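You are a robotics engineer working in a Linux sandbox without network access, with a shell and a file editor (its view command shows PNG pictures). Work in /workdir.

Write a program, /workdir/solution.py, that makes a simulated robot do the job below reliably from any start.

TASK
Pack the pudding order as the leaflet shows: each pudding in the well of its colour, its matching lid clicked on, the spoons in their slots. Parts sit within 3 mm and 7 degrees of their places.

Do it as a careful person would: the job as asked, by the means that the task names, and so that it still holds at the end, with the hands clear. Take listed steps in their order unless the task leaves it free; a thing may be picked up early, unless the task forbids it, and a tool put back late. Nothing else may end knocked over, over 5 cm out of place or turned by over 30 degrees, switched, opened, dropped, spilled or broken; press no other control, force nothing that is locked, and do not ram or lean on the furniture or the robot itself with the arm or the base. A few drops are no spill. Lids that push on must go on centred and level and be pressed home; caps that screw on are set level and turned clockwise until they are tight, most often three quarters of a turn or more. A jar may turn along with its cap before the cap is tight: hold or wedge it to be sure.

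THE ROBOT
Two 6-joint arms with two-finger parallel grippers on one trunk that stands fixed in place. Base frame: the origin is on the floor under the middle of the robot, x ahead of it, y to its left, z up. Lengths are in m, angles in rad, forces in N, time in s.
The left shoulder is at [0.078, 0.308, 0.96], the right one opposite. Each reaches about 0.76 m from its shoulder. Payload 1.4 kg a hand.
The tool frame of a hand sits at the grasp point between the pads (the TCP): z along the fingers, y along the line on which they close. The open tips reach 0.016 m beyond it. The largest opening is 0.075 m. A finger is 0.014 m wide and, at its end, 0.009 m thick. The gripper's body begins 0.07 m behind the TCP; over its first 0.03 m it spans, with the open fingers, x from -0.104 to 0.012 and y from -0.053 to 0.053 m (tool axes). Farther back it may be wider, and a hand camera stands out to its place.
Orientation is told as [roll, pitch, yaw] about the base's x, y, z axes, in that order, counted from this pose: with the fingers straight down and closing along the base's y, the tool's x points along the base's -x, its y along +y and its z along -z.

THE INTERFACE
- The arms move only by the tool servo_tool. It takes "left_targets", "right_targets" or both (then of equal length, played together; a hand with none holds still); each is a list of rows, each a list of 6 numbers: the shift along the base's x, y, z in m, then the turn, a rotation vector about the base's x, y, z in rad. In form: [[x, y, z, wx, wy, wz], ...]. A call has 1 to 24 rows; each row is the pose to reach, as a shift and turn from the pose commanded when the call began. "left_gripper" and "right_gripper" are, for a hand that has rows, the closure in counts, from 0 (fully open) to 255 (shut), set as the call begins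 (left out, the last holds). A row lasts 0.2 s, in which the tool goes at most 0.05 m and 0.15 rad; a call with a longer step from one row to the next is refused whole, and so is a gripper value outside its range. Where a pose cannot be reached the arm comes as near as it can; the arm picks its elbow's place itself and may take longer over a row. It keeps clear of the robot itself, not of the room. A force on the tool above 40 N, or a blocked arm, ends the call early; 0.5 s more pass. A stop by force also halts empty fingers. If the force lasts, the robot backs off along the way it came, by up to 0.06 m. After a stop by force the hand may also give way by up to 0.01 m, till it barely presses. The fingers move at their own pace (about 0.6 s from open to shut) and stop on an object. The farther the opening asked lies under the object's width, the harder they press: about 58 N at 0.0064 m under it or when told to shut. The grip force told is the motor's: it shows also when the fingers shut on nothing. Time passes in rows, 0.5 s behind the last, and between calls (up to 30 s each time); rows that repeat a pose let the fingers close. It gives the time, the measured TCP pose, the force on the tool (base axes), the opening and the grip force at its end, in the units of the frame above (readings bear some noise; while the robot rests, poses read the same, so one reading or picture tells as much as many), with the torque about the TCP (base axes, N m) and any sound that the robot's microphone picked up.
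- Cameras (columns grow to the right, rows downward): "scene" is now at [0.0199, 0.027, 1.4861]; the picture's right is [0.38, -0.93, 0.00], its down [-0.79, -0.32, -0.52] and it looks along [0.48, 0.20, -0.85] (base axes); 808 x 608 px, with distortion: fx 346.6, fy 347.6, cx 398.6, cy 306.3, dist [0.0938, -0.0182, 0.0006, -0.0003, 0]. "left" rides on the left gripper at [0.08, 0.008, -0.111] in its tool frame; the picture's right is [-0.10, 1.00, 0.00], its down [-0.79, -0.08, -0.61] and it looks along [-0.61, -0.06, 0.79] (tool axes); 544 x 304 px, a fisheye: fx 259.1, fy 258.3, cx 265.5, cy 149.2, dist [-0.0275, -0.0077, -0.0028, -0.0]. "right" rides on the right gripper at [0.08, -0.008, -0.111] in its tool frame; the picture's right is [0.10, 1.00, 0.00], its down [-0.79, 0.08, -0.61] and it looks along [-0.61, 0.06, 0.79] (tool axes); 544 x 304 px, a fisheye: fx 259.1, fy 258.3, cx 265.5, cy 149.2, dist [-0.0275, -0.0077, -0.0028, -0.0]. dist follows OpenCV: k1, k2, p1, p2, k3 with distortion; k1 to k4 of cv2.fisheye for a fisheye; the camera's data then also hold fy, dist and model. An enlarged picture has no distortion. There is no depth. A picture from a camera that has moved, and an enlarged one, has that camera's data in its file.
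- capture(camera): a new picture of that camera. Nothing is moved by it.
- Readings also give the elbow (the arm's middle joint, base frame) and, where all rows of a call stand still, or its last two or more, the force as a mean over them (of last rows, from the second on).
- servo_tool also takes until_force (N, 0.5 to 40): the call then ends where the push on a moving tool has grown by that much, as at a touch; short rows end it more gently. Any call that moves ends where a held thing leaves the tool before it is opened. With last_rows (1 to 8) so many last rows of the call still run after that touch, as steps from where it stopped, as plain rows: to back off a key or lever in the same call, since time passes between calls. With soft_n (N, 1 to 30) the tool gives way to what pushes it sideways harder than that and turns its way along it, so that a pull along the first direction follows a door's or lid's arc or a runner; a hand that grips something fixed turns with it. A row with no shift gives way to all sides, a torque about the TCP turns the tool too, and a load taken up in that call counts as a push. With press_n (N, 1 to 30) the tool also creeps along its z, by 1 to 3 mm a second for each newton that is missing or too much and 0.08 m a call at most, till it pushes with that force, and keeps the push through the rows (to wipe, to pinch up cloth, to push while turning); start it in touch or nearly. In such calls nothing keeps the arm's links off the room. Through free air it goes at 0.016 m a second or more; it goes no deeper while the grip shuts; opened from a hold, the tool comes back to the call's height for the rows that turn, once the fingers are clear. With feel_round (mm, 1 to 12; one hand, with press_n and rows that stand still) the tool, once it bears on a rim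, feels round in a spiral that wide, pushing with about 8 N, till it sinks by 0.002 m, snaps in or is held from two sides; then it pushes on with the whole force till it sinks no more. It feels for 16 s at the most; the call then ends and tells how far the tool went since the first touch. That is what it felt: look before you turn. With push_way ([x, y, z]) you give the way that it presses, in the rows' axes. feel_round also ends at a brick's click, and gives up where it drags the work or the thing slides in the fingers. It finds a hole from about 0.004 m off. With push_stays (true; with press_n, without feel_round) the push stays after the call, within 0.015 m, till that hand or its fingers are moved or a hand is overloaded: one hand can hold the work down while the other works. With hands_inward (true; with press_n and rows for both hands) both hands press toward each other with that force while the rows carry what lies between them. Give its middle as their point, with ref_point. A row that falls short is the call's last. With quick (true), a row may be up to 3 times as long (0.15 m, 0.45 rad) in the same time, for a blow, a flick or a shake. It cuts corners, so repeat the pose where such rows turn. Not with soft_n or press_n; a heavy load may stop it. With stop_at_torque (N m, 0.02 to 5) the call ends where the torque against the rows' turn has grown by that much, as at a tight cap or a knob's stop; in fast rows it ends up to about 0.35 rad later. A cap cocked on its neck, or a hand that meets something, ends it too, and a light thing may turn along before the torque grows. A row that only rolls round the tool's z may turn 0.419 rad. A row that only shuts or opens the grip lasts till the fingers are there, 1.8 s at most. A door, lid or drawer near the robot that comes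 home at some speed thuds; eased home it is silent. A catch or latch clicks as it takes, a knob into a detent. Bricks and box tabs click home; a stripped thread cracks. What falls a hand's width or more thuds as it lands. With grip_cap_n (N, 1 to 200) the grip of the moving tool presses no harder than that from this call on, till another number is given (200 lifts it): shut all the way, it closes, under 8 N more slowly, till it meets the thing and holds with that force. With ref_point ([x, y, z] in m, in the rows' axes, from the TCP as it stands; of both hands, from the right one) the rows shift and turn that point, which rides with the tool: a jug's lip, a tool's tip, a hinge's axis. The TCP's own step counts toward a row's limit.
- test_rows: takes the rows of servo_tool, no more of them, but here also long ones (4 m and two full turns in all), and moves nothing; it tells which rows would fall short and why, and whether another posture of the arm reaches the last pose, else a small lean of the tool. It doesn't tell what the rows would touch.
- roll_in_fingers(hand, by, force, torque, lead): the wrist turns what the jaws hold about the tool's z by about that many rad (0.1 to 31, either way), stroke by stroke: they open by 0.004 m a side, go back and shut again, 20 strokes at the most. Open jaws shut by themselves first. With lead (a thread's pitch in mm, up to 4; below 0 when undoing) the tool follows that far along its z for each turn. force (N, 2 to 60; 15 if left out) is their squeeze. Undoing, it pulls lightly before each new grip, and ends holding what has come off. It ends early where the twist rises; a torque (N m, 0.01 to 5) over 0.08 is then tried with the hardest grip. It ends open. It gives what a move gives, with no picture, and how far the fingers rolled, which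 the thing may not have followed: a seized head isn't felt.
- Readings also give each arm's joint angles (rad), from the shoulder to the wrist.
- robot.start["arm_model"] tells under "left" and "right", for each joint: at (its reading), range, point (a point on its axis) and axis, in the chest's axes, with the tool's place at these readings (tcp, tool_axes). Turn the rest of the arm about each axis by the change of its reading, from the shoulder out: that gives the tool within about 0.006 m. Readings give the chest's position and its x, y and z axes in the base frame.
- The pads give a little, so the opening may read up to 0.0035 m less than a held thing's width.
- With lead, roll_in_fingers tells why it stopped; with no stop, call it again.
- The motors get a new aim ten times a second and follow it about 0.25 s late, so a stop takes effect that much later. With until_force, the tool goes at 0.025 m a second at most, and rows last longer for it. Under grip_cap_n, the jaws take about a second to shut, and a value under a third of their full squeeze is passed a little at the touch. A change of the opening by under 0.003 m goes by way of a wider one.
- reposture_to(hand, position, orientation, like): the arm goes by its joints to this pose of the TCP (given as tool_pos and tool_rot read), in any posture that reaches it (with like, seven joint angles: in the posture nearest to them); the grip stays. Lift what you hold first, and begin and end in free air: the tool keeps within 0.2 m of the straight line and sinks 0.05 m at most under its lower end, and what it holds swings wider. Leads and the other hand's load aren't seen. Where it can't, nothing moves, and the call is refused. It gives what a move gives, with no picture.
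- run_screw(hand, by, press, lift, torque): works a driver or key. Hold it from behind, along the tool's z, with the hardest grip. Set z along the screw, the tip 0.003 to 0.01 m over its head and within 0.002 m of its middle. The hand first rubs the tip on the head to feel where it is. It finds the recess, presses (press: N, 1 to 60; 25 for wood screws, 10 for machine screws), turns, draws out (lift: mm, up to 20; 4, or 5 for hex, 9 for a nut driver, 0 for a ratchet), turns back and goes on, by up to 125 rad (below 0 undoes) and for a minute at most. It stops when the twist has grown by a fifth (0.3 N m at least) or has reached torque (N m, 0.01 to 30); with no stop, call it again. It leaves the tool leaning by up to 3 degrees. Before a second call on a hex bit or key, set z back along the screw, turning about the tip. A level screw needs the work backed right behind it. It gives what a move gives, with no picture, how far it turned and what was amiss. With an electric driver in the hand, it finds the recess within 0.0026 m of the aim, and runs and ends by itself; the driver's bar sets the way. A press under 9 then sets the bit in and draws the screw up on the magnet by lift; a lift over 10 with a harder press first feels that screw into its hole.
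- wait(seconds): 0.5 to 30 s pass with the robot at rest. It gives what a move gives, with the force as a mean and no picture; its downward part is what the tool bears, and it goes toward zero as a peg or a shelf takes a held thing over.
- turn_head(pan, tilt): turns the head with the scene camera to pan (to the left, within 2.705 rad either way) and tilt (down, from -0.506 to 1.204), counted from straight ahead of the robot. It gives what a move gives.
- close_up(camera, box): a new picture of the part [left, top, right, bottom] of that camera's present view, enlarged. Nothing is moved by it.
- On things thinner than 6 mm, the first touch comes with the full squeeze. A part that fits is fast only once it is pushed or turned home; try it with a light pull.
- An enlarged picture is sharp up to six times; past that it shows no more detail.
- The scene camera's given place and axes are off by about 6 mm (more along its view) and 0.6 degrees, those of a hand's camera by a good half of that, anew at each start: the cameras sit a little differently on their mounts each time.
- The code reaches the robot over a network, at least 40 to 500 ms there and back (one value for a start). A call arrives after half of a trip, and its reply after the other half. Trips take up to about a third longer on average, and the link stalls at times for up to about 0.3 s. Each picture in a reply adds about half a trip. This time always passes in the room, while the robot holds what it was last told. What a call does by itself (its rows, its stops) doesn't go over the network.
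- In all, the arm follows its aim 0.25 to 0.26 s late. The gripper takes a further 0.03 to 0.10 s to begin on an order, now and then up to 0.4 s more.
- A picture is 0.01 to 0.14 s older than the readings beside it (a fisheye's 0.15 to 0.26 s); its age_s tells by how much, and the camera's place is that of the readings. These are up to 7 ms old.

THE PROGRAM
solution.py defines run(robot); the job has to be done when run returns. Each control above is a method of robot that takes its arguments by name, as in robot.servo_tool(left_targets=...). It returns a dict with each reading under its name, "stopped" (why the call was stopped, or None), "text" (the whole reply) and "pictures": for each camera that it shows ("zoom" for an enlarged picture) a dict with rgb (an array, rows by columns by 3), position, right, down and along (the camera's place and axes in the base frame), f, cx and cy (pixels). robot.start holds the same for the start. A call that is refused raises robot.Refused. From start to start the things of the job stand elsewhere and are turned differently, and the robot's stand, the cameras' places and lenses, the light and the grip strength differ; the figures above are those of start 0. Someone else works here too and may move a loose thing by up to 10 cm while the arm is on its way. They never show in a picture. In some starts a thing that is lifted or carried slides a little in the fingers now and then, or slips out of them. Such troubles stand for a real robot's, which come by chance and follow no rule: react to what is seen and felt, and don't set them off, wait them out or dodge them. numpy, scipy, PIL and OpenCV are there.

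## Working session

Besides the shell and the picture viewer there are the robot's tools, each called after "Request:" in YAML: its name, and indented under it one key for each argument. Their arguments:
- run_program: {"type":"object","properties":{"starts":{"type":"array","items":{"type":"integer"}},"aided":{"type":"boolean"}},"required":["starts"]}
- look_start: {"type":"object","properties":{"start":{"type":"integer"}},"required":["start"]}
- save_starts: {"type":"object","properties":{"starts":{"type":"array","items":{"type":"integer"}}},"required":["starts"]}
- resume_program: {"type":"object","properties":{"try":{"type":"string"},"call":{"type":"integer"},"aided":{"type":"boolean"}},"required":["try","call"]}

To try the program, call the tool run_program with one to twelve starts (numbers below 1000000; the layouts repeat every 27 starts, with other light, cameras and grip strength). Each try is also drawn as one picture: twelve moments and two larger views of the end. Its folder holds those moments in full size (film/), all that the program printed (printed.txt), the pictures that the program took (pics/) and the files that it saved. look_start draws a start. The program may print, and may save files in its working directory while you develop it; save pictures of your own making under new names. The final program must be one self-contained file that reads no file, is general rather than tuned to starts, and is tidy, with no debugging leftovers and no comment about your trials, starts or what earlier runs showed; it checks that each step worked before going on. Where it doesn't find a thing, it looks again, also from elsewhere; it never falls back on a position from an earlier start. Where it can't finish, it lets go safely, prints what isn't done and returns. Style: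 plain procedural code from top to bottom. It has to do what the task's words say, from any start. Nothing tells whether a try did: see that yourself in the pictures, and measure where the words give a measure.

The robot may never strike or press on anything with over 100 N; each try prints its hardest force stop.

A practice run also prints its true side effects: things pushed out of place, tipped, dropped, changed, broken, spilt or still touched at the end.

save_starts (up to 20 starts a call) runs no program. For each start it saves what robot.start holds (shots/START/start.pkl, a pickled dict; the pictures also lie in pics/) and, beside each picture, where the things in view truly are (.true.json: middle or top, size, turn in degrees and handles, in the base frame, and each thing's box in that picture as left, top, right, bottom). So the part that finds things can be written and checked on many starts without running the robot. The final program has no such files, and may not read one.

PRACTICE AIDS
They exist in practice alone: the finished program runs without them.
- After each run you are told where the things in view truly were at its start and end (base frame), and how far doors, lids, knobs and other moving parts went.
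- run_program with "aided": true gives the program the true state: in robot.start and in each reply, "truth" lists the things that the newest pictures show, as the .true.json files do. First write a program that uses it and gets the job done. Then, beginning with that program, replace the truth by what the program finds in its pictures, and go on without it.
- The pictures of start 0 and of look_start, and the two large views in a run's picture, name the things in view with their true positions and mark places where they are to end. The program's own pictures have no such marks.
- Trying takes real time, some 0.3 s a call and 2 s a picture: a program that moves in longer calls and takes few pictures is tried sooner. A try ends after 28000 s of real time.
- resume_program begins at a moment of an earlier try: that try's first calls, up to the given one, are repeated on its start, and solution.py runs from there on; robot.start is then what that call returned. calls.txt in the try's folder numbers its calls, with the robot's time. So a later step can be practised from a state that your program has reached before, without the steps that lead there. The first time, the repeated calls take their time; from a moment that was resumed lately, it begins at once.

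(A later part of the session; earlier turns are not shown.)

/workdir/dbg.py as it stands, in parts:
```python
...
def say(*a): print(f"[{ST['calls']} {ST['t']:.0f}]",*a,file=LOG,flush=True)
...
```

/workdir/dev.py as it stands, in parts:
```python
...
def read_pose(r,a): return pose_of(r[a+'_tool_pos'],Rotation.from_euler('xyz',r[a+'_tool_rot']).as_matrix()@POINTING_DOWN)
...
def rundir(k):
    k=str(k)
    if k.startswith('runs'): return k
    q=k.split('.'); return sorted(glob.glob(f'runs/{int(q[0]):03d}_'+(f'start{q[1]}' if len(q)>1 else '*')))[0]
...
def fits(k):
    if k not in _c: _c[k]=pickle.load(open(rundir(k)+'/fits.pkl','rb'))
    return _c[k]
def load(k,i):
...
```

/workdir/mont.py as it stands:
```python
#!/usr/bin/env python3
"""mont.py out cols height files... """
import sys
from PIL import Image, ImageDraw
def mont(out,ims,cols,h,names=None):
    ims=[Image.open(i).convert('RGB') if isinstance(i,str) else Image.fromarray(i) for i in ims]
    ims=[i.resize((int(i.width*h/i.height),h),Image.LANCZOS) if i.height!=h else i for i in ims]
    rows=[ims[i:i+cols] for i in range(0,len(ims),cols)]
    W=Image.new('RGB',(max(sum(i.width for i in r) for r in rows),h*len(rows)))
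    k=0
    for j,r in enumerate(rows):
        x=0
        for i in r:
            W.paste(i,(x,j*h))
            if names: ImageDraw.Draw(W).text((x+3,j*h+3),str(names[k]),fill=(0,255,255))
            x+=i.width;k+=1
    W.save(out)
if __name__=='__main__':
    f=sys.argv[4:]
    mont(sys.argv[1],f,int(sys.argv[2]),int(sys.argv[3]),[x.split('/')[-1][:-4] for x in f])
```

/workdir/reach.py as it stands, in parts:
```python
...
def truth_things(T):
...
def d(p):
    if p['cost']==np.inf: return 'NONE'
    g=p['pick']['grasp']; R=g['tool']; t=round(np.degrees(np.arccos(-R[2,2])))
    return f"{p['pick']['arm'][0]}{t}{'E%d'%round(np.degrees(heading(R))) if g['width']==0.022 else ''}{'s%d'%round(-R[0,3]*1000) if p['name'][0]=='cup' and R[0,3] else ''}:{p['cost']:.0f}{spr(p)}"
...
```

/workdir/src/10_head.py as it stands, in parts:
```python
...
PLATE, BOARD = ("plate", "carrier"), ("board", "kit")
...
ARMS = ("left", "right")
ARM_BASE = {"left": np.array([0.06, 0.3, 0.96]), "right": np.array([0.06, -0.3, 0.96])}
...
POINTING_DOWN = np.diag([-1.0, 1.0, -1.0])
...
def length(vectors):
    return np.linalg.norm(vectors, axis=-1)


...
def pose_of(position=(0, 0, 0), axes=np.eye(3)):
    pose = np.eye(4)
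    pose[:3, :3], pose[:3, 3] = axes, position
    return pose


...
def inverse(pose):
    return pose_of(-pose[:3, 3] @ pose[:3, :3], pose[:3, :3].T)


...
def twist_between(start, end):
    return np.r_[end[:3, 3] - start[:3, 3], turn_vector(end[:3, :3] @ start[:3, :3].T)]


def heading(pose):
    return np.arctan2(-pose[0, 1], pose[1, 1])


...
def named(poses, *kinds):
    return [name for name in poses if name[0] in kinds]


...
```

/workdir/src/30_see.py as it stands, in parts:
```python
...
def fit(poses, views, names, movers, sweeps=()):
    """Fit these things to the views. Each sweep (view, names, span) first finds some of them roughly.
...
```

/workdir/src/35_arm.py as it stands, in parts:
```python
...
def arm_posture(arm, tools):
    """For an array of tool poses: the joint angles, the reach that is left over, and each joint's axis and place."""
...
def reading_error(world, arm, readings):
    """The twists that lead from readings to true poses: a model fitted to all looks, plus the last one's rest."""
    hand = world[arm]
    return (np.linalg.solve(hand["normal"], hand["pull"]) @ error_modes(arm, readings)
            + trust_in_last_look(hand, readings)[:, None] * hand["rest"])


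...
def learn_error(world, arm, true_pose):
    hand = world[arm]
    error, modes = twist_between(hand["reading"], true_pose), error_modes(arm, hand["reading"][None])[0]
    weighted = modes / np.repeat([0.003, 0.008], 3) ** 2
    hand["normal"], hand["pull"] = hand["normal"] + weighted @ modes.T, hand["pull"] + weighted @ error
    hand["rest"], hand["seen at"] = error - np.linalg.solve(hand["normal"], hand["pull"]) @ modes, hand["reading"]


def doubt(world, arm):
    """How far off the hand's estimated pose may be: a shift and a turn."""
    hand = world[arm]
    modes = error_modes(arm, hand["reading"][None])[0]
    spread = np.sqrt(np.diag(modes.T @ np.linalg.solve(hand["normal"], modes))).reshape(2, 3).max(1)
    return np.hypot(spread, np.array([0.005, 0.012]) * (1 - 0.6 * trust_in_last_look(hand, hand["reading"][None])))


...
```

```bash
cd /workdir && export OMP_NUM_THREADS=1 OPENBLAS_NUM_THREADS=1 && cat > anab.py <<'E'
from dev import *
import re
from reach import truth_things
def data(run):
    s=int(run.split('.')[1]); T=truth_things(json.load(open(f'shots/{s%27}/pics/000_scene.true.json'))['things'])
    out={'left':[],'right':[]}; F=fits(run)
    txt=open(rundir(run)+'/say.txt').read()
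    for i,a in re.findall(r'LOOK fit(\d+) (\w) \S+ ok',txt):
        r=F[int(i)]; arm={'l':'left','r':'right'}[a]
        W=T[BOARD]@inverse(r['out'][BOARD])
        out[arm].append((r['reading'][arm],W@r['out']['hand',arm],int(i)))
    return out
if __name__=='__main__':
  for run in sys.argv[1:]:
    D=data(run)
    for arm in ARMS:
        if len(D[arm])<4: continue
        R=np.array([d[0] for d in D[arm]]); Tt=np.array([d[1] for d in D[arm]])
        a,b=arm_posture(arm,R),arm_posture(arm,Tt)
        o=np.argsort(a['spare']); print(run,arm,len(R))
        for k in list(o[:3])+[o[len(o)//2],o[-1]]:
            e=twist_between(R[k],Tt[k])
            print('   spare read %.0f true %.0f'%(a['spare'][k]*1e3,b['spare'][k]*1e3),'dq',np.round(np.degrees(b['joints'][k]-a['joints'][k]),1),'tool-frame err',np.round(e[:3]@R[k][:3,:3]*1e3),np.round(np.degrees(e[3:]@R[k][:3,:3]),1))
E
python3 anab.py 15.30 15.41 15.45 15.39 18.67
```

```text
15.30 left 20
   spare read 18 true 13 dq [ 0.6  3.  -4.3  5.   2.3  0.4] tool-frame err [12. 12.  5.] [-2.5  3.7 -0.2]
   spare read 21 true 15 dq [-0.2  3.3 -5.6  5.8  2.5 -0.4] tool-frame err [8. 5. 2.] [-2.4  3.5 -0.3]
   spare read 22 true 11 dq [-0.1  5.1 -9.3  7.9  2.  -0.4] tool-frame err [7. 5. 5.] [-2.   3.7 -0.4]
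   spare read 109 true 101 dq [-0.1  2.5 -2.9  3.1  1.5 -0.9] tool-frame err [18.  3.  7.] [-1.4  2.7 -1.1]
   spare read 175 true 172 dq [ 0.6  1.9 -1.1  1.1  1.4  1.5] tool-frame err [8. 9. 8.] [-2.3  0.1  2.9]
15.30 right 38
   spare read -1 true 26 dq [  1.6 -18.9  36.8 -21.9  -2.4  -1.9] tool-frame err [ -4.  16. -16.] [ 1.7 -3.2 -4. ]
   spare read -1 true 27 dq [  1.5 -19.2  37.4 -22.5  -2.4  -2.1] tool-frame err [ -5.  16. -17.] [ 1.7 -3.6 -4.3]
   spare read 0 true 28 dq [  1.5 -16.7  33.3 -20.5  -2.4  -2. ] tool-frame err [ -0.  15. -13.] [ 1.8 -3.1 -4.1]
   spare read 87 true 102 dq [ 0.8 -4.5  5.8 -5.9 -1.4 -2.2] tool-frame err [ 0. -1.  1.] [ 1.4 -4.6 -3. ]
   spare read 260 true 274 dq [ 0.4 -4.3  3.6 -3.8 -1.4 -2.6] tool-frame err [-2. -4. -3.] [ 1.2 -4.5 -3. ]
15.41 left 8
   spare read 19 true 32 dq [-1.1 -4.7  9.  -7.3  1.7  0.7] tool-frame err [-2. -6. -4.] [-1.1 -3.   1.7]
   spare read 22 true 35 dq [-1.1 -4.8  9.1 -7.3  1.8  0.5] tool-frame err [-0. -5. -4.] [-1.3 -3.   1.5]
   spare read 28 true 52 dq [ -0.4  -6.2  13.7 -11.9   1.3   1.2] tool-frame err [ -7.  -0. -18.] [-0.9 -4.4  1.4]
   spare read 108 true 118 dq [-1.6 -2.3  3.7 -4.4  2.2  0.3] tool-frame err [-3. -8. -4.] [-1.4 -2.9  1.8]
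   spare read 141 true 155 dq [-0.9 -3.6  4.5 -4.2  1.4  0.7] tool-frame err [-2. -2. -9.] [-0.9 -3.4  1.4]
15.41 right 26
   spare read 13 true 7 dq [-0.2  4.2 -7.   5.5 -0.2 -2.1] tool-frame err [11. -5.  7.] [ 0.4  2.7 -2. ]
   spare read 18 true 13 dq [-0.5  3.  -4.4  4.1 -0.3 -2.5] tool-frame err [ 8. -8.  6.] [ 0.6  2.6 -2.1]
   spare read 20 true 14 dq [-0.1  3.2 -5.1  4.4 -0.5 -2.2] tool-frame err [ 0. -5.  4.] [ 2.3  0.8 -2.5]
   spare read 137 true 130 dq [-0.2  2.2 -2.4  2.9 -0.2 -2.2] tool-frame err [ 9. -4.  6.] [-0.4  2.4 -1.1]
   spare read 286 true 278 dq [-0.2  2.1 -2.   2.2 -0.4 -2.3] tool-frame err [ 1. -4.  0.] [ 0.   2.3 -1.9]
15.45 left 34
   spare read 8 true 20 dq [-0.8 -5.9 11.8 -8.   1.3  2.7] tool-frame err [-2. -6. -6.] [-0.9 -1.7  3.8]
   spare read 12 true 24 dq [-0.6 -5.3 10.3 -7.3  1.1  2.6] tool-frame err [-4. -4. -7.] [-1.  -2.   3.6]
   spare read 16 true 26 dq [-0.8 -4.5  7.7 -5.7  1.   2. ] tool-frame err [ 1. -2. -1.] [-0.9 -2.5  2.8]
   spare read 50 true 56 dq [-1.3 -1.9  2.8 -3.4  1.   1.5] tool-frame err [-3. -5.  1.] [-1.  -2.5  2.9]
   spare read 281 true 289 dq [-1.6 -1.9  2.  -2.3  2.3  2.6] tool-frame err [-7. -5. -7.] [-0.8 -2.2  3.4]
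15.45 right 42
   spare read 20 true 15 dq [ 0.6  2.8 -4.7  3.5 -2.4 -3.4] tool-frame err [ 1. -4.  2.] [ 1.7  2.3 -3.9]
   spare read 21 true 15 dq [ 0.3  3.  -4.7  3.9 -2.5 -4. ] tool-frame err [ 6. -6.  4.] [ 1.1  3.1 -3.9]
   spare read 21 true 16 dq [ 0.6  2.5 -4.2  3.3 -2.3 -3.3] tool-frame err [ 2. -4.  1.] [ 1.6  2.3 -3.8]
   spare read 72 true 67 dq [ 1.3  1.5 -2.3  2.  -2.  -2.6] tool-frame err [-1.  0. -1.] [ 2.1  1.1 -3.9]
   spare read 271 true 267 dq [ 1.4  0.8 -0.8  1.3 -1.9 -2.5] tool-frame err [ 2. -2. -0.] [ 1.6  1.3 -3.9]
15.39 left 22
   spare read 16 true 18 dq [ 0.2 -1.   2.5 -1.   0.6 -1.8] tool-frame err [ 5. -3.  1.] [-0.   0.8 -2. ]
   spare read 17 true 21 dq [ 0.2 -1.3  3.1 -1.5  0.  -2. ] tool-frame err [ 5. -1. -3.] [-0.2  0.3 -2.1]
   spare read 20 true 23 dq [-0.  -1.4  2.9 -0.9  0.1 -1.8] tool-frame err [ 4. -2. -4.] [-0.1  0.6 -2. ]
   spare read 44 true 46 dq [ 0.3 -0.4  1.   0.  -0.  -1.8] tool-frame err [ 5.  1. -1.] [-0.1  0.6 -2.1]
   spare read 242 true 246 dq [ 0.5 -0.7  1.   0.2 -0.4 -1.7] tool-frame err [ 3. -0. -5.] [ 0.   0.4 -2.1]
15.39 right 16
   spare read 15 true 8 dq [ 0.1  3.9 -6.7  5.4 -1.9 -1.8] tool-frame err [ 7. -7.  6.] [ 2.4  2.1 -2.3]
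   spare read 15 true 10 dq [ 0.2  3.6 -6.1  5.  -1.9 -1.5] tool-frame err [ 7. -4.  4.] [ 1.1  2.9 -1.2]
   spare read 26 true 18 dq [ 0.5  3.3 -5.7  4.9 -2.1 -0.9] tool-frame err [ 4. -1.  3.] [ 1.2  2.9 -1.1]
   spare read 60 true 54 dq [ 0.2  2.  -2.8  3.4 -1.8 -1.6] tool-frame err [10. -4.  6.] [ 1.1  2.9 -1.1]
   spare read 212 true 206 dq [ 0.3  1.5 -1.5  2.2 -1.8 -1.3] tool-frame err [ 8. -3.  4.] [ 0.6  2.6 -0.4]
18.67 left 19
   spare read 21 true 25 dq [ 0.3 -1.8  3.  -1.8 -0.1 -1.3] tool-frame err [ 1.  2. -3.] [-0.  -0.6 -1.6]
   spare read 32 true 41 dq [-0.3 -3.9  5.2 -3.4  1.6 -4.3] tool-frame err [ 1. -7. -7.] [-2.1  1.4 -3.6]
   spare read 35 true 40 dq [-0.2 -1.8  3.2 -2.4  0.3 -1.8] tool-frame err [-1. -3. -0.] [-1.  -0.3 -1.4]
   spare read 106 true 110 dq [-0.1 -0.9  1.3 -0.6  0.1 -1.6] tool-frame err [ 3.  0. -2.] [-0.  -0.2 -1.6]
   spare read 295 true 297 dq [ 1.6 -1.   0.6 -0.3 -1.4 -0.1] tool-frame err [-1.  1. -1.] [ 1.2  0.3 -1.8]
18.67 right 20
   spare read 18 true 11 dq [-1.3  5.2 -6.4  7.6 -1.4 -0.8] tool-frame err [ 24. -17.  13.] [2.  6.3 0.1]
   spare read 18 true 12 dq [-1.2  5.1 -6.2  7.5 -1.5 -0.8] tool-frame err [ 24. -17.  12.] [2.1 6.4 0.3]
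   spare read 19 true 8 dq [ -0.5   6.8 -11.1   9.9  -1.7  -0.1] tool-frame err [ 14. -10.   8.] [2.  5.5 0.3]
   spare read 44 true 29 dq [-0.3  5.3 -9.   8.8 -1.5  0.3] tool-frame err [ 7. -7.  5.] [1.7 5.  0.5]
   spare read 207 true 195 dq [-0.8  3.  -3.2  5.2 -1.4 -0.4] tool-frame err [ 10. -10.   4.] [1.8 4.9 0.3]
```

```bash
cd /workdir && export OMP_NUM_THREADS=1 OPENBLAS_NUM_THREADS=1 && (python3 reach.py "[1,3,6,7,9]" > tmp/r1.txt & python3 reach.py "[12,14,18,19,20]" > tmp/r2.txt; wait; cat tmp/r1.txt tmp/r2.txt) && cat > tmp/lay.py <<'E'
import sys; sys.path.insert(0,'.')
from reach import *
for s in [1,3,6,7,9,12,14,18,19,20]:
    P=truth_things(json.load(open(f'shots/{s}/pics/000_scene.true.json'))['things'])
    def dd(n): 
        p=P[n][:2,3]; r=[length(p-ARM_BASE[a][:2]) for a in ARMS]; a=int(np.argmin(r)); v=p-ARM_BASE[ARMS[a]][:2]
        return f"{'lr'[a]}{r[a]*1000:.0f}"+(f"/{np.degrees(np.arctan2(v[1],v[0])-heading(P[BOARD])):.0f}" if n[0] in('stand','slot') else '')
    print(s,np.round(P[BOARD][:2,3],2),round(np.degrees(heading(P[BOARD]))),'st',*[dd(('stand',i)) for i in range(4)],'sl',*[dd(('slot',i)) for i in (0,3)],'cups',*[dd(n) for n in named(P,'cup')],'lids',*[dd(n) for n in named(P,'lid')])
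E
python3 tmp/lay.py
```

```text
1 1>2 r50:1 0>3 r65:3 3>1 r10:0 2>0 r20:0 | l22:0 l32:1(17,94) r42:1(16,276) l12:0 | r10:0 l18:0 r10:0 r10:0 31 42
3 1>0 r58:2(22,149) 0>1 r71:6(4,223) 3>3 r10:0 2>2 r20:0 | l22:0 [cupcocoa]l32:4(23,141)>> l69s7:5(13,161) l12:0 l22:0 | l25:0 r10:0 r10:0 r18:0 36 66
6 1>0 r50:2(20,144) 0>1 r71:3 3>3 r10:0 2>2 r20:1 | l32:0 l32:0 l12:0 l50:2(19,200) | r18:0 r10:0 r25:5 r10:0 43 53
7 1>2 r40:1 0>3 r58:2 2>1 r10:0 3>0 r10:0 | r60s7:3(22,277) l50:2(21,108) l12:0 l22:0 | r18:0 r0:0 r10:0 r25:1(18,148) 37 47
9 0>2 r50:1 1>3 r40:1 2>1 r10:0 3>0 r10:0 | l22:0 l32:0 r42:1(16,324) l12:0 | r10:0 r10:0 r18:0 r10:0 41 50
12 1>0 l70E0:10(18,117) 0>3 l78E23:14(23,168) 2>1 r40:1 3>2 r30:1(194,25) | l32:0 r65s7:3 r22:0(22,45) l65s7:3 | r40:2(138,20) l25:0 l10:0 l10:0 41 52
14 1>0 r50:2(20,144) 0>1 r71:3 3>3 r10:0 2>2 r20:1 | l32:0 r58:2 l32:0 l69s18:10(1,272) | r18:0 r25:3(25,165) r25:5 r10:0 37 53
18 0>0 l60E9:8 1>1 r58:2(22,185) 3>3 r10:0 2>2 r20:0 | l22:0 r42:1 l65s7:2 | r25:1 l18:0 r18:0 41 49
19 1>0 r58:2(22,149) 0>1 r71:6(4,223) 3>3 r10:0 2>2 r20:0 | l32:0(24,86) r58:2 r12:0 l22:0 | l18:0(108,25) r10:0 r10:0 r18:0 40 50
20 1>2 r50:1 0>3 r65:3 3>1 r10:0 2>0 r20:0 | l22:0 l69s13:8(4,105) l12:0 r42:1(19,166) | r10:0 r10:0 r18:0 r0:1(22,36) 36 56
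1 [ 0.42 -0.05] -45 st l676/21 r643/71 r323/51 r280/43 sl r516/72 r404/66 cups l486 l605 l504 r646 lids r192 r264 r426 r289
3 [ 0.45 -0.01] -45 st l696/25 l672/21 r363/56 r316/49 sl r564/73 r450/69 cups l491 l738 l527 l599 lids r301 r481 r318 r238
6 [ 0.45 -0.08] -45 st r717/69 r661/67 r357/44 r318/37 sl r534/67 r427/60 cups l526 l585 l672 l479 lids r385 r463 r308 r158
7 [ 0.42 -0.12] -45 st r670/68 r615/65 r324/38 r291/29 sl r488/64 r384/56 cups r707 l649 l544 l430 lids r365 r464 r582 r227
9 [ 0.38 -0.08] -45 st r653/72 r596/70 r286/44 r248/34 sl r469/70 r359/63 cups l545 l595 l421 r646 lids r187 r426 r212 r325
12 [0.52 0.06] -45 st l743/32 l713/28 r449/63 r397/59 sl l625/20 r544/73 cups l493 r652 l704 r556 lids r452 r327 r442 r300
14 [ 0.45 -0.08] -45 st r717/69 r661/67 r357/44 r318/37 sl r534/67 r427/60 cups l454 r679 l761 l565 lids r233 l542 r484 r158
18 [ 0.45 -0.01] -45 st l696/25 l672/21 r363/56 r316/49 sl r564/73 r450/69 cups l460 r633 l703 lids r344 r290 r503 r239
19 [ 0.45 -0.01] -45 st l696/25 l672/21 r363/56 r316/49 sl r564/73 r450/69 cups l598 r680 l523 r486 lids r332 r323 r408 r271
20 [ 0.42 -0.05] -45 st l676/21 r643/71 r323/51 r280/43 sl r516/72 r404/66 cups l470 l753 r643 l507 lids r224 r397 r522 r322
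```

```bash
cd /workdir && export OMP_NUM_THREADS=1 OPENBLAS_NUM_THREADS=1 && cat > anab2.py <<'E'
from anab import *
runs=['18.58','18.59','18.62','18.64','18.65','18.67','15.30','15.39','15.41','15.45','14.39','14.41','11.31','11.36','12.14','17.23','17.24','16.1','16.25']
S=[]
for run in runs:
    try: D=data(run)
    except Exception as e: print(run,e); continue
    for arm in ARMS:
        if len(D[arm])>=8: S.append((run,arm,np.array([d[0] for d in D[arm]]),np.array([d[1] for d in D[arm]])))
pickle.dump(S,open('tmp/S.pkl','wb'))
E
python3 anab2.py; cat > anab3.py <<'E'
from dev import *
S=pickle.load(open('tmp/S.pkl','rb'))
np.set_printoptions(linewidth=200,suppress=True,precision=1)
def modes(arm,R,which):
    p=arm_posture(arm,R); n=len(R); M=[]
    ax=R[:,:3,:3].transpose(0,2,1); Z=np.zeros((n,3,3)); I=np.tile(np.eye(3),(n,1,1))
    if 'j' in which: M.append(np.dstack([np.cross(p['axes'],R[:,None,:3,3]-p['places']),p['axes']])*0.01745)
    if 'r' in which: M.append(np.dstack([Z,ax])*0.01745)
    if 's' in which: M.append(np.dstack([ax,Z])*0.001)
    if 'b' in which: M.append(np.dstack([I,Z])*0.001)
    if 'B' in which: M.append(np.dstack([np.cross(I,R[:,None,:3,3]-ARM_BASE[arm]),I])*0.01745)
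    return np.concatenate(M,1)
for which in ['j','r','rs','rb','jb','jr','jrb','rsb','jrs','jrsb']:
    res=[];P=[]
    for run,arm,R,T in S:
        e=np.array([twist_between(a,b) for a,b in zip(R,T)]); M=modes(arm,R,which); w=np.repeat([1/0.002,1/0.006],3)
        A=(M*w).transpose(0,2,1).reshape(-1,M.shape[1]); x=np.linalg.solve(A.T@A+np.eye(A.shape[1])*0.01,A.T@(e*w).ravel()); r=e-x@M; res.append(r); P.append(x)
    r=np.vstack(res); print(which,'res mm',1000*r[:,:3].std(0),'deg',np.round(np.degrees(r[:,3:].std(0))*10),'sd',np.array(P).std(0))
    if which in('jb','rsb'):
        for (run,arm,R,T),x in list(zip(S,P))[:20]: print('    ',run,arm[0],len(R),x)
E
python3 anab3.py
```

```text
14.39 [Errno 2] No such file or directory: 'runs/014_start39/fits.pkl'
14.41 [Errno 2] No such file or directory: 'runs/014_start41/fits.pkl'
11.31 ('board', 'kit')
11.36 ('board', 'kit')
12.14 [Errno 2] No such file or directory: 'runs/012_start14/fits.pkl'
j res mm [3.5 3.3 2.4] deg [4. 4. 4.] sd [0.6 2.  2.9 3.4 1.5 1.7]
r res mm [3.4 6.1 5.7] deg [10. 13.  4.] sd [1.2 2.2 2. ]
rs res mm [3.5 3.2 3. ] deg [10. 13.  4.] sd [1.2 2.2 2.  4.6 4.  3.5]
rb res mm [2.7 3.4 3.4] deg [10. 13.  4.] sd [1.2 2.2 2.  2.1 5.2 5.1]
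jb res mm [1.7 1.3 1.8] deg [4. 4. 4.] sd [ 0.4  0.6  0.9  2.6  1.5  1.9 10.3  3.1  3.2]
     18.58 l 23 [-0.7  0.2  1.2  0.6 -1.  -4.1  8.1  6.4  4.1]
     18.58 r 16 [ 0.3  0.5 -0.4  0.8  0.8  0.7  0.7 -3.7  2.7]
     18.59 l 21 [  0.4  -0.6   2.   -4.2  -2.4  -2.6 -11.3  -7.1   6.6]
     18.59 r 19 [-0.   0.6  0.3 -2.1 -0.5 -1.2 -6.9 -2.2  5.1]
     18.62 l 37 [-0.1 -0.   1.7  1.4 -1.   2.  12.7 -4.5  5.2]
     18.64 l 41 [ 0.2 -0.1  1.1 -1.6  0.8 -0.9 -1.4  1.9  4.2]
     18.65 l 23 [-0.1 -0.   0.8  1.9 -0.5  0.3 10.1  1.2  0.7]
     18.65 r 17 [ -0.9   0.4   0.6  -3.   -2.4  -0.4 -10.5  -4.3   5.5]
     18.67 l 19 [ 0.3 -0.2  0.5 -0.9  0.  -1.4 -4.6  0.2  1.6]
     18.67 r 20 [ 0.   2.2 -0.5  3.8  1.8  0.3 10.5 -2.3  6.6]
     15.30 l 20 [-0.5 -0.1 -0.5  4.1 -2.3 -0.5  9.6  0.2 -5.9]
     15.30 r 38 [  0.7   1.1  -1.8  -3.6   1.7  -2.2 -24.2  -1.6   3.8]
     15.39 l 22 [-0.1  0.2  0.7 -0.3 -0.1 -1.9 -0.7  3.1  3.5]
     15.39 r 16 [ 0.3  0.8 -0.4  2.2  1.9 -1.5  5.2  1.4  1.4]
     15.41 l 8 [  0.    0.5   0.7  -4.5  -1.1   1.4 -18.    1.    8.2]
     15.41 r 26 [-0.   0.8 -0.9  2.5  0.4 -2.   5.9  0.1 -1.7]
     15.45 l 34 [ -0.    0.3   0.1  -2.6  -0.9   3.  -12.6  -4.    4.1]
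     15.45 r 42 [ 0.7  0.1  0.2  1.3  2.2 -3.3  5.9  1.9  0.1]
     16.25 l 9 [ 0.7 -0.5  1.6 -2.9  2.   2.6 -7.4 -0.4  4. ]
jr res mm [3.1 3.  2.2] deg [3. 3. 3.] sd [0.5 1.8 2.4 2.8 1.4 4.8 1.1 0.8 5.9]
jrb res mm [1.6 1.2 1.8] deg [3. 3. 3.] sd [ 0.5  0.7  0.9  2.6  1.5  2.7  1.1  0.4  3.5 10.3  3.3  2.8]
rsb res mm [2.2 2.4 2.2] deg [10. 13.  4.] sd [1.2 2.2 2.  6.7 1.9 2.7 6.1 4.4 4.2]
     18.58 l 23 [-0.1  1.4 -3.5 -0.3 -2.1 -7.3  0.2  6.7 -9.6]
     18.58 r 16 [ 0.3  0.9  0.5  0.3  0.9 -3.9 -0.3 -4.  -3.4]
     18.59 l 21 [-2.  -1.2 -2.5 -2.4 -1.4 -9.  -0.3 -3.1 -6.8]
     18.59 r 19 [-0.5 -1.1 -1.4 -1.  -1.3 -2.5 -2.3  1.9 -2.7]
     18.62 l 37 [-0.8  2.2  2.   5.4  2.3 -4.2  1.6 -3.1 -5.1]
     18.64 l 41 [ 0.8 -0.  -1.1 -0.2 -1.2 -3.2 -0.7  1.4 -2.8]
     18.65 l 23 [-0.4  2.1  0.3  1.9  2.1 -4.4  1.4  5.  -7.7]
     18.65 r 17 [-0.9 -2.1  0.2 -2.5 -0.9 -9.2 -2.4  0.6 -7.8]
     18.67 l 19 [-0.4 -0.3 -1.6 -0.7 -0.5 -1.7 -2.8  1.2 -0.9]
     18.67 r 20 [  0.9   4.5   0.8  -1.8  -2.3  -5.7   0.2 -13.9 -19.7]
     15.30 l 20 [-2.1  2.9  0.4 12.   0.3 -0.5  8.1  3.6 -2.5]
     15.30 r 38 [  2.4  -3.7  -3.4 -13.6  -0.9  -2.6 -13.5  -0.4  -1.3]
     15.39 l 22 [-0.   0.6 -2.   0.9 -2.4 -2.2 -0.7  3.7 -2.9]
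     15.39 r 16 [ 1.4  2.4 -1.5  4.1 -1.5  1.5  1.6 -2.6 -4.4]
     15.41 l 8 [ -1.   -3.3   1.5 -14.6   3.   -3.5 -15.2   0.6  -4. ]
     15.41 r 26 [ 0.4  2.  -1.7  5.  -1.9 -1.   4.3 -1.2 -5. ]
     15.45 l 34 [ -0.9  -2.2   3.1 -10.2   4.1  -0.6 -11.5  -3.9  -0.9]
     15.45 r 42 [ 1.9  1.6 -3.8  7.4 -2.5 -3.5  6.9  1.7 -3.7]
     16.25 l 9 [ 1.7 -1.8  2.2 -8.7 -0.3 -2.3 -8.6  2.7 -1.9]
jrs res mm [2.8 2.8 2.2] deg [3. 3. 3.] sd [0.5 1.6 2.5 3.2 1.5 1.2 1.1 0.7 2.2 3.1 3.8 4.1]
jrsb res mm [1.4 1.  1.8] deg [3. 3. 3.] sd [ 0.5  0.7  0.9  2.7  1.8  1.   1.4  0.4  1.6  1.2  2.4  1.7 10.   2.8  2.6]
```

```bash
cd /workdir && export OMP_NUM_THREADS=1 OPENBLAS_NUM_THREADS=1 && cat > anab4.py <<'E'
from dev import *
S=pickle.load(open('tmp/S.pkl','rb'))
np.set_printoptions(linewidth=200,suppress=True,precision=2)
exec(open('anab3.py').read().split('for which')[0].split("precision=1)")[1])
P=[];Js=[]
for run,arm,R,T in S:
    e=np.array([twist_between(a,b) for a,b in zip(R,T)]); M=modes(arm,R,'jb'); w=np.repeat([1/0.002,1/0.006],3)
    A=(M*w).transpose(0,2,1).reshape(-1,M.shape[1]); x=np.linalg.solve(A.T@A+np.eye(A.shape[1])*0.01,A.T@(e*w).ravel()); P.append(x)
    st=pickle.load(open(f"shots/{int(run.split('.')[1])%27}/start.pkl",'rb')); R0=read_pose(st,arm)[None]
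    e0=x@modes(arm,R0,'jb')[0]; print(run,arm[0],R0[0,:3,3],'err at start',np.round(e0[:3]*1000,1),np.round(np.degrees(e0[3:]),1))
    Js.append(modes(arm,R0,'j')[0,:,:3]*1000)
P=np.array(P); print(np.mean(Js,0).T)
X=np.c_[P[:,:6],np.ones(len(P))]; c=np.linalg.lstsq(X,P[:,6:],rcond=None)[0]; print(c.T,(P[:,6:]-X@c).std(0)); print(P.mean(0),P.std(0))
E
python3 anab4.py
```

```text
18.58 l [0.28 0.19 1.02] err at start [ 2.   5.8 -0.7] [1.7 1.4 3.4]
18.58 r [ 0.31 -0.12  0.97] err at start [-0.4 -4.7  1.8] [-1.2  0.3 -0.4]
18.59 l [0.34 0.21 0.97] err at start [-0.4 -3.1 -1.6] [ 1.5 -3.3  3. ]
18.59 r [ 0.28 -0.45  0.97] err at start [ 0.4 -5.5 -0.3] [-0.1 -1.3  1.2]
18.62 l [0.3  0.32 0.97] err at start [-0.6 -1.1  0.3] [ 0.8  3.1 -2.1]
18.64 l [0.16 0.54 1.03] err at start [ 1.1  2.7 -0.9] [ 0.1 -1.   1.1]
18.65 l [0.25 0.47 0.97] err at start [ 0.  -4.3 -0.8] [-1.1  2.5 -0.3]
18.65 r [ 0.27 -0.45  1.02] err at start [-0.2 -7.4 -1.4] [ 1.1 -2.9 -0.5]
18.67 l [0.3  0.14 0.97] err at start [-2.3 -0.5  0. ] [-0.3 -0.5  1.7]
18.67 r [ 0.28 -0.43  0.96] err at start [-4.  -0.6  2.6] [ 0.8  5.8 -0.2]
15.30 l [0.27 0.45 1.02] err at start [-5.6 -3.9 -0.1] [ 0.2  4.2 -0. ]
15.30 r [ 0.3  -0.15  0.97] err at start [-3.   5.9  2.4] [ 0.5 -4.6  2.9]
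15.39 l [0.31 0.13 0.97] err at start [-1.9  2.4 -0.4] [0.4 0.4 1.9]
15.39 r [ 0.34 -0.19  0.97] err at start [-0.7 -5.7 -0. ] [-2.6  1.9  1.8]
15.41 l [0.32 0.1  0.97] err at start [-3.  -4.1 -0.6] [-0.9 -3.3 -1.4]
15.41 r [ 0.31 -0.12  1.  ] err at start [ 0.7 -5.9 -1.1] [-1.6  1.9  2. ]
15.45 l [0.31 0.12 0.97] err at start [-2.2 -5.   0. ] [-0.4 -2.3 -3. ]
15.45 r [ 0.26 -0.08  0.99] err at start [ 2.8 -7.  -1.6] [-2.7 -0.3  4. ]
16.25 l [0.32 0.1  0.97] err at start [-3.6 -3.  -0.1] [-2.7 -0.4 -1.9]
[[ 0.12  0.3  -3.56 -3.58 -0.04  0.  ]
 [ 4.    0.06  0.11  0.05 -2.48  0.77]
 [ 0.   -4.57 -3.73  0.65  0.01 -0.  ]]
[[-2.31 -0.19  4.79  3.94  0.81 -0.21 -1.66]
 [-7.01 -2.95 -0.32 -0.03  2.41 -0.57  0.61]
 [ 0.61  5.07  3.1  -0.77 -0.01  0.05  0.04]] [1.13 2.02 0.7 ]
[ 0.07  0.33  0.37 -0.39 -0.04 -0.62 -1.52 -0.66  3.16] [ 0.43  0.62  0.93  2.63  1.47  1.9  10.31  3.13  3.2 ]
```

```bash
cd /workdir && grep -n "TEST\|RESULT\|RAISE\|cap_n\|CUP\|AFTER" runs/016_start*/say.txt | sed 's/runs.016_start//; s/say.txt//; s/cmd .* F / F /' | cut -c1-170 | head -60
```

```text
1/:16:[6 7] TEST 2 78 0.4 0.009 18
1/:18:[6 7] TEST 3 78 0.4 0.003 18
1/:20:[6 7] TEST 1 78 0.15 0.003 200
1/:30:[16 44]   servo l 1  F [-1.5, 0.5, 0.7] w 19.0 52.1 {'grip_cap_n': 200, 'left_gripper': 255}  
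1/:38:[25 60] RAISE it has slipped in the fingers
1/:40:[26 62]   servo l 1  F [-0.4, -0.1, 0.4] w 34.2 0.1 {'grip_cap_n': 200, 'left_gripper': 139}  
1/:44:[29 69] TEST 0 78 0.4 0.006 35
1/:51:[37 88]   servo l 1  F [-1.0, -0.2, 1.9] w 19.2 30.0 {'grip_cap_n': 35, 'left_gripper': 255}  
1/:64:[48 102] RAISE the left arm was stopped: stopped in row 2 (left hand): the held thing left the tool; the commanded pose is now the measured one
1/:66:[49 103]   servo l 1  F [-0.4, 0.5, 0.3] w 34.0 0.0 {'grip_cap_n': 200, 'left_gripper': 139}  
25/:16:[6 7] TEST 0.026 200
25/:27:[17 42]   servo l 1  F [-0.9, -0.1, -0.2] w 0.2 40.3 {'grip_cap_n': 200, 'left_gripper': 255}  
25/:28:[17 42] RAISE the fingers did not close on it
25/:30:[18 43]   servo l 1  F [0.0, -0.4, -0.2] w 60.8 0.0 {'grip_cap_n': 200, 'left_gripper': 47}  
25/:36:[23 51] TEST 0.03 10
25/:43:[29 70]   servo l 1  F [-3.3, 0.7, 0.8] w 0.1 37.7 {'grip_cap_n': 10, 'left_gripper': 255}  
25/:44:[29 70] RAISE the fingers did not close on it
25/:46:[30 71]   servo l 1  F [-1.2, -0.6, 0.4] w 57.1 0.0 {'grip_cap_n': 200, 'left_gripper': 61}  
25/:52:[35 80] TEST 0.033 10
25/:63:[46 106]   servo r 1  F [-0.3, -0.7, -0.2] w 0.0 0.0 {'grip_cap_n': 10, 'right_gripper': 255}  
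25/:64:[46 106] RAISE the fingers did not close on it
25/:66:[47 107]   servo r 1  F [0.0, 0.3, -1.2] w 52.2 0.0 {'grip_cap_n': 200, 'right_gripper': 76}  
25/:103:[81 163] TEST 0.033 40
```

```bash
cd /workdir && export OMP_NUM_THREADS=1 OPENBLAS_NUM_THREADS=1 && cat > anab5.py <<'E'
from dev import *
import dev,re
np.set_printoptions(linewidth=200,suppress=True,precision=1)
runs=['18.58','18.59','18.62','18.64','18.65','18.67','15.30','15.39','15.41','15.45','17.23','17.24','16.1','16.25']
S=[]
for run in runs:
    F=fits(run); txt=open(rundir(run)+'/say.txt').read(); D={'left':[],'right':[]}
    for i,a in re.findall(r'LOOK fit(\d+) (\w) \S+ ok',txt):
        if int(i)<len(F): r=F[int(i)]; arm={'l':'left','r':'right'}[a]; D[arm].append((r['reading'][arm],r['out']['hand',arm]))
    S+=[(arm,d) for arm,d in D.items() if len(d)>3]
old=dev.error_modes
def mk(sig,hand,base,nom=(0.25,0,0.01)):
  def em(arm,tools):
    tools=np.concatenate([tools,[pose_of(ARM_BASE[arm]+nom,POINTING_DOWN)]]); p=arm_posture(arm,tools)
    axes=p['axes']*np.array(sig)[:,None]; sh=np.cross(axes,tools[:,None,:3,3]-p['places'])
    m=np.zeros((len(tools),12,6)); m[:,:6]=np.dstack([sh-sh[-1],axes]); m[:,6:9,3:]=hand*tools[:,:3,:3].transpose(0,2,1); m[:,9:,:3]=np.diag(np.ones(3)*base)
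    return m[:-1]
  return em
def ev(name,em,w=(0.003,0.008),tr=None):
    dev.error_modes=em; E=[];E1=[];Z=[]
    for arm,d in S:
        W={arm:dict(normal=np.eye(12),pull=np.zeros(12),rest=np.zeros(6))}; W[arm]['seen at']=np.eye(4); h=W[arm]
        for k,(R,T) in enumerate(d):
            h['reading']=R; e=twist_between(R,T)-dev.reading_error(W,arm,R[None])[0]; db=dev.doubt(W,arm)
            far=length(R[:3,3]-h['seen at'][:3,3])>0.06
            if k and far: E.append(e); Z.append([np.abs(e[:3]).max()/db[0],np.abs(e[3:]).max()/db[1]])
            dev.learn_error(W,arm,T)
            if k==0: E1+=[twist_between(r,t)-dev.reading_error(W,arm,r[None])[0] for r,t in d[1:]]
    f=lambda E:f"{1000*np.sqrt((np.array(E)[:,:3]**2).mean(0))} max {1000*length(np.array(E)[:,:3]).max():.0f} deg/10 {10*np.degrees(np.sqrt((np.array(E)[:,3:]**2).mean(0)))}"
    print(name,'seq',f(E),'| after 1st',f(E1),'z',np.max(Z,0))
ev('old',old)
sig=[0.008,0.011,0.017,0.047,0.028,0.035]
for hand in (0.004,0.008,0.015):
  for base in (0.004,0.007): ev(f'new {hand} {base}',mk(sig,hand,base))
for nom in [(0.2,0,0),(0.3,0,0),(0.25,0,-0.06),(0.25,0,0.06)]: ev(str(nom),mk(sig,0.008,0.005,nom))
t0=dev.trust_in_last_look
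for k in (0,0.5):
    dev.trust_in_last_look=lambda h,r:k*t0(h,r); ev(f'trust {k}',mk(sig,0.008,0.005))
dev.trust_in_last_look=lambda h,r:t0(h,r)**4; ev(f'trust^4',mk(sig,0.008,0.005))
E
python3 anab5.py; grep -h "PICK spoon\|RAISE\|PUT spoon" runs/015_start30/say.txt runs/015_start45/say.txt runs/015_start39/say.txt | cut -c1-120
```

```text
old seq [1.7 1.8 2.1] max 11 deg/10 [4.8 4.7 2.9] | after 1st [4.6 4.4 5.7] max 27 deg/10 [14.8 12.9 13. ] z [2.4 5.1]
new 0.004 0.004 seq [1.6 1.6 1.8] max 10 deg/10 [4.3 3.9 3. ] | after 1st [4.4 3.  4.4] max 26 deg/10 [ 7.1  9.  11.8] z [2.7 4.4]
new 0.004 0.007 seq [1.6 1.6 1.9] max 10 deg/10 [4.3 3.9 3. ] | after 1st [4.4 2.9 4.8] max 28 deg/10 [ 7.3  8.9 11.8] z [2.5 4.4]
new 0.008 0.004 seq [1.5 1.5 1.8] max 10 deg/10 [4.  3.8 2.9] | after 1st [4.4 2.9 4.4] max 26 deg/10 [ 6.9  8.6 11.8] z [2.7 4.8]
new 0.008 0.007 seq [1.6 1.5 1.9] max 10 deg/10 [4.  3.8 2.9] | after 1st [4.4 2.9 4.8] max 28 deg/10 [ 7.1  8.5 11.8] z [2.5 4.8]
new 0.015 0.004 seq [1.5 1.5 1.8] max 10 deg/10 [3.9 3.8 2.7] | after 1st [4.3 2.9 4.3] max 26 deg/10 [ 6.5  8.1 11.9] z [2.6 5. ]
new 0.015 0.007 seq [1.6 1.5 1.8] max 10 deg/10 [3.9 3.7 2.7] | after 1st [4.3 2.8 4.7] max 27 deg/10 [ 6.7  7.7 11.9] z [2.5 5. ]
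(0.2, 0, 0) seq [1.6 1.5 1.8] max 10 deg/10 [4.  3.8 2.9] | after 1st [4.4 2.8 4.6] max 26 deg/10 [ 7.   8.5 11.8] z [2.6 4.8]
(0.3, 0, 0) seq [1.6 1.5 1.8] max 10 deg/10 [4.  3.8 2.9] | after 1st [4.3 2.9 4.5] max 26 deg/10 [ 7.   8.5 11.8] z [2.6 4.8]
(0.25, 0, -0.06) seq [1.6 1.5 1.8] max 10 deg/10 [4.  3.8 2.9] | after 1st [4.3 2.8 4.5] max 26 deg/10 [ 7.   8.5 11.8] z [2.6 4.8]
(0.25, 0, 0.06) seq [1.6 1.5 1.8] max 10 deg/10 [4.  3.8 2.9] | after 1st [4.4 2.8 4.5] max 27 deg/10 [ 7.   8.6 11.8] z [2.6 4.8]
trust 0 seq [1.9 1.6 1.9] max 17 deg/10 [3.8 4.3 3.5] | after 1st [4.4 2.9 4.3] max 25 deg/10 [ 7.   8.6 11.8] z [2.5 3.8]
trust 0.5 seq [1.7 1.5 1.9] max 12 deg/10 [3.9 4.  3.1] | after 1st [4.4 2.9 4.4] max 25 deg/10 [ 7.   8.6 11.8] z [2.3 3.9]
trust^4 seq [1.8 1.5 1.9] max 14 deg/10 [3.8 4.1 3.3] | after 1st [4.4 2.9 4.4] max 26 deg/10 [ 7.   8.6 11.8] z [2.4 3.9]
[6 7] PICK spoon:1 r 58 0.003 spin 44.1 cost 0.1 stand:1 [671.1, 12.1, 748.0] real 95
[41 94] RAISE the right arm was stopped: stopped in row 2 (right hand): the arm was blocked; the commanded pose is now t
[47 103] PICK spoon:1 r 65 0.003 spin 43.4 cost 0.1 stand:1 [670.2, 12.0, 749.2] real 266
[57 147] PUT spoon:1 r 65 0.003 spin 44.2 cost 0.1 slot:0
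[75 174] PICK spoon:2 r 30 0.003 spin 44.0 cost 0.1 stand:2 [412.4, -239.4, 748.2] real 394
[83 206] PUT spoon:2 r 30 0.003 spin 44.7 cost 0.0 slot:1
[98 230] PICK spoon:0 l 78 0.022 spin -23.2 cost 1.5 stand:0 [714.0, 53.8, 748.5] real 503
[111 276] PUT spoon:0 l 78 0.022 spin -22.3 cost 2.3 slot:3
[121 292] RAISE the left arm was stopped: stopped in row 4 (left hand): the held thing left the tool; the commanded pose
[139 330] PICK spoon:0 r 10 0.003 spin 44.7 cost 0.0 slot:3 [470.1, -124.7, 751.2] real 664
[142 336] RAISE it is not where it was seen
[157 373] PICK spoon:0 r 20 0.003 spin 44.7 cost 0.0 slot:3 [470.4, -124.7, 751.5] real 738
[160 378] RAISE it is not where it was seen
[175 412] PICK spoon:0 r 30 0.003 spin 44.9 cost 0.0 slot:3 [470.5, -124.5, 752.7] real 808
[178 418] RAISE it is not where it was seen
[193 456] PICK spoon:0 r 40 0.003 spin 45.0 cost 0.1 slot:3 [470.6, -124.4, 752.8] real 885
[196 462] RAISE it is not where it was seen
[201 477] PICK spoon:3 r 10 0.003 spin 44.0 cost 0.1 stand:3 [370.0, -281.7, 748.4] real 934
[210 504] PUT spoon:3 r 10 0.003 spin 44.9 cost 0.0 slot:3
[6 7] PICK spoon:0 l 60 0.022 spin -36.4 cost 0.2 stand:0 [713.7, 61.0, 748.2] real 99
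[26 74] PUT spoon:0 l 60 0.022 spin -36.4 cost 0.0 slot:0
[30 82] RAISE the left arm was stopped: stopped in row 4 (left hand): the held thing left the tool; the commanded pose i
[68 158] PICK spoon:1 r 58 0.003 spin 43.8 cost 0.2 stand:1 [671.5, 18.5, 748.3] real 362
[82 195] PUT spoon:1 r 58 0.003 spin 45.0 cost 0.1 slot:0
[127 277] PICK spoon:2 r 10 0.003 spin 45.1 cost 0.1 stand:2 [416.4, -236.5, 748.2] real 580
[135 300] PUT spoon:2 r 10 0.003 spin 45.4 cost 0.0 slot:3
[182 385] PICK spoon:3 r 10 0.003 spin 45.0 cost 0.1 stand:3 [374.6, -279.7, 748.4] real 775
[190 401] PUT spoon:3 r 10 0.003 spin 45.3 cost 0.0 slot:2
[280 593] RAISE the left arm was stopped: stopped in row 7 (left hand): the held thing left the tool; the commanded pose
[6 7] PICK spoon:3 l 70 0.022 spin -36.6 cost 0.2 stand:1 [749.9, 88.7, 748.1] real 96
[19 69] PUT spoon:3 l 70 0.022 spin -36.4 cost 2.1 slot:0
[35 97] PICK spoon:0 r 50 0.003 spin 44.8 cost 0.1 stand:2 [495.2, -166.3, 747.8] real 237
[46 137] PUT spoon:0 r 50 0.003 spin 45.0 cost 0.0 slot:1
[61 165] PICK spoon:2 l 78 0.022 spin -22.3 cost 0.5 stand:0 [792.1, 131.2, 748.6] real 374
[70 195] PUT spoon:2 l 78 0.022 spin -22.0 cost 2.2 slot:3
[86 224] PICK spoon:1 r 30 0.003 spin 45.4 cost 0.1 stand:3 [452.6, -208.4, 748.3] real 472
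[94 250] PUT spoon:1 r 30 0.003 spin 45.0 cost 0.9 slot:2
```

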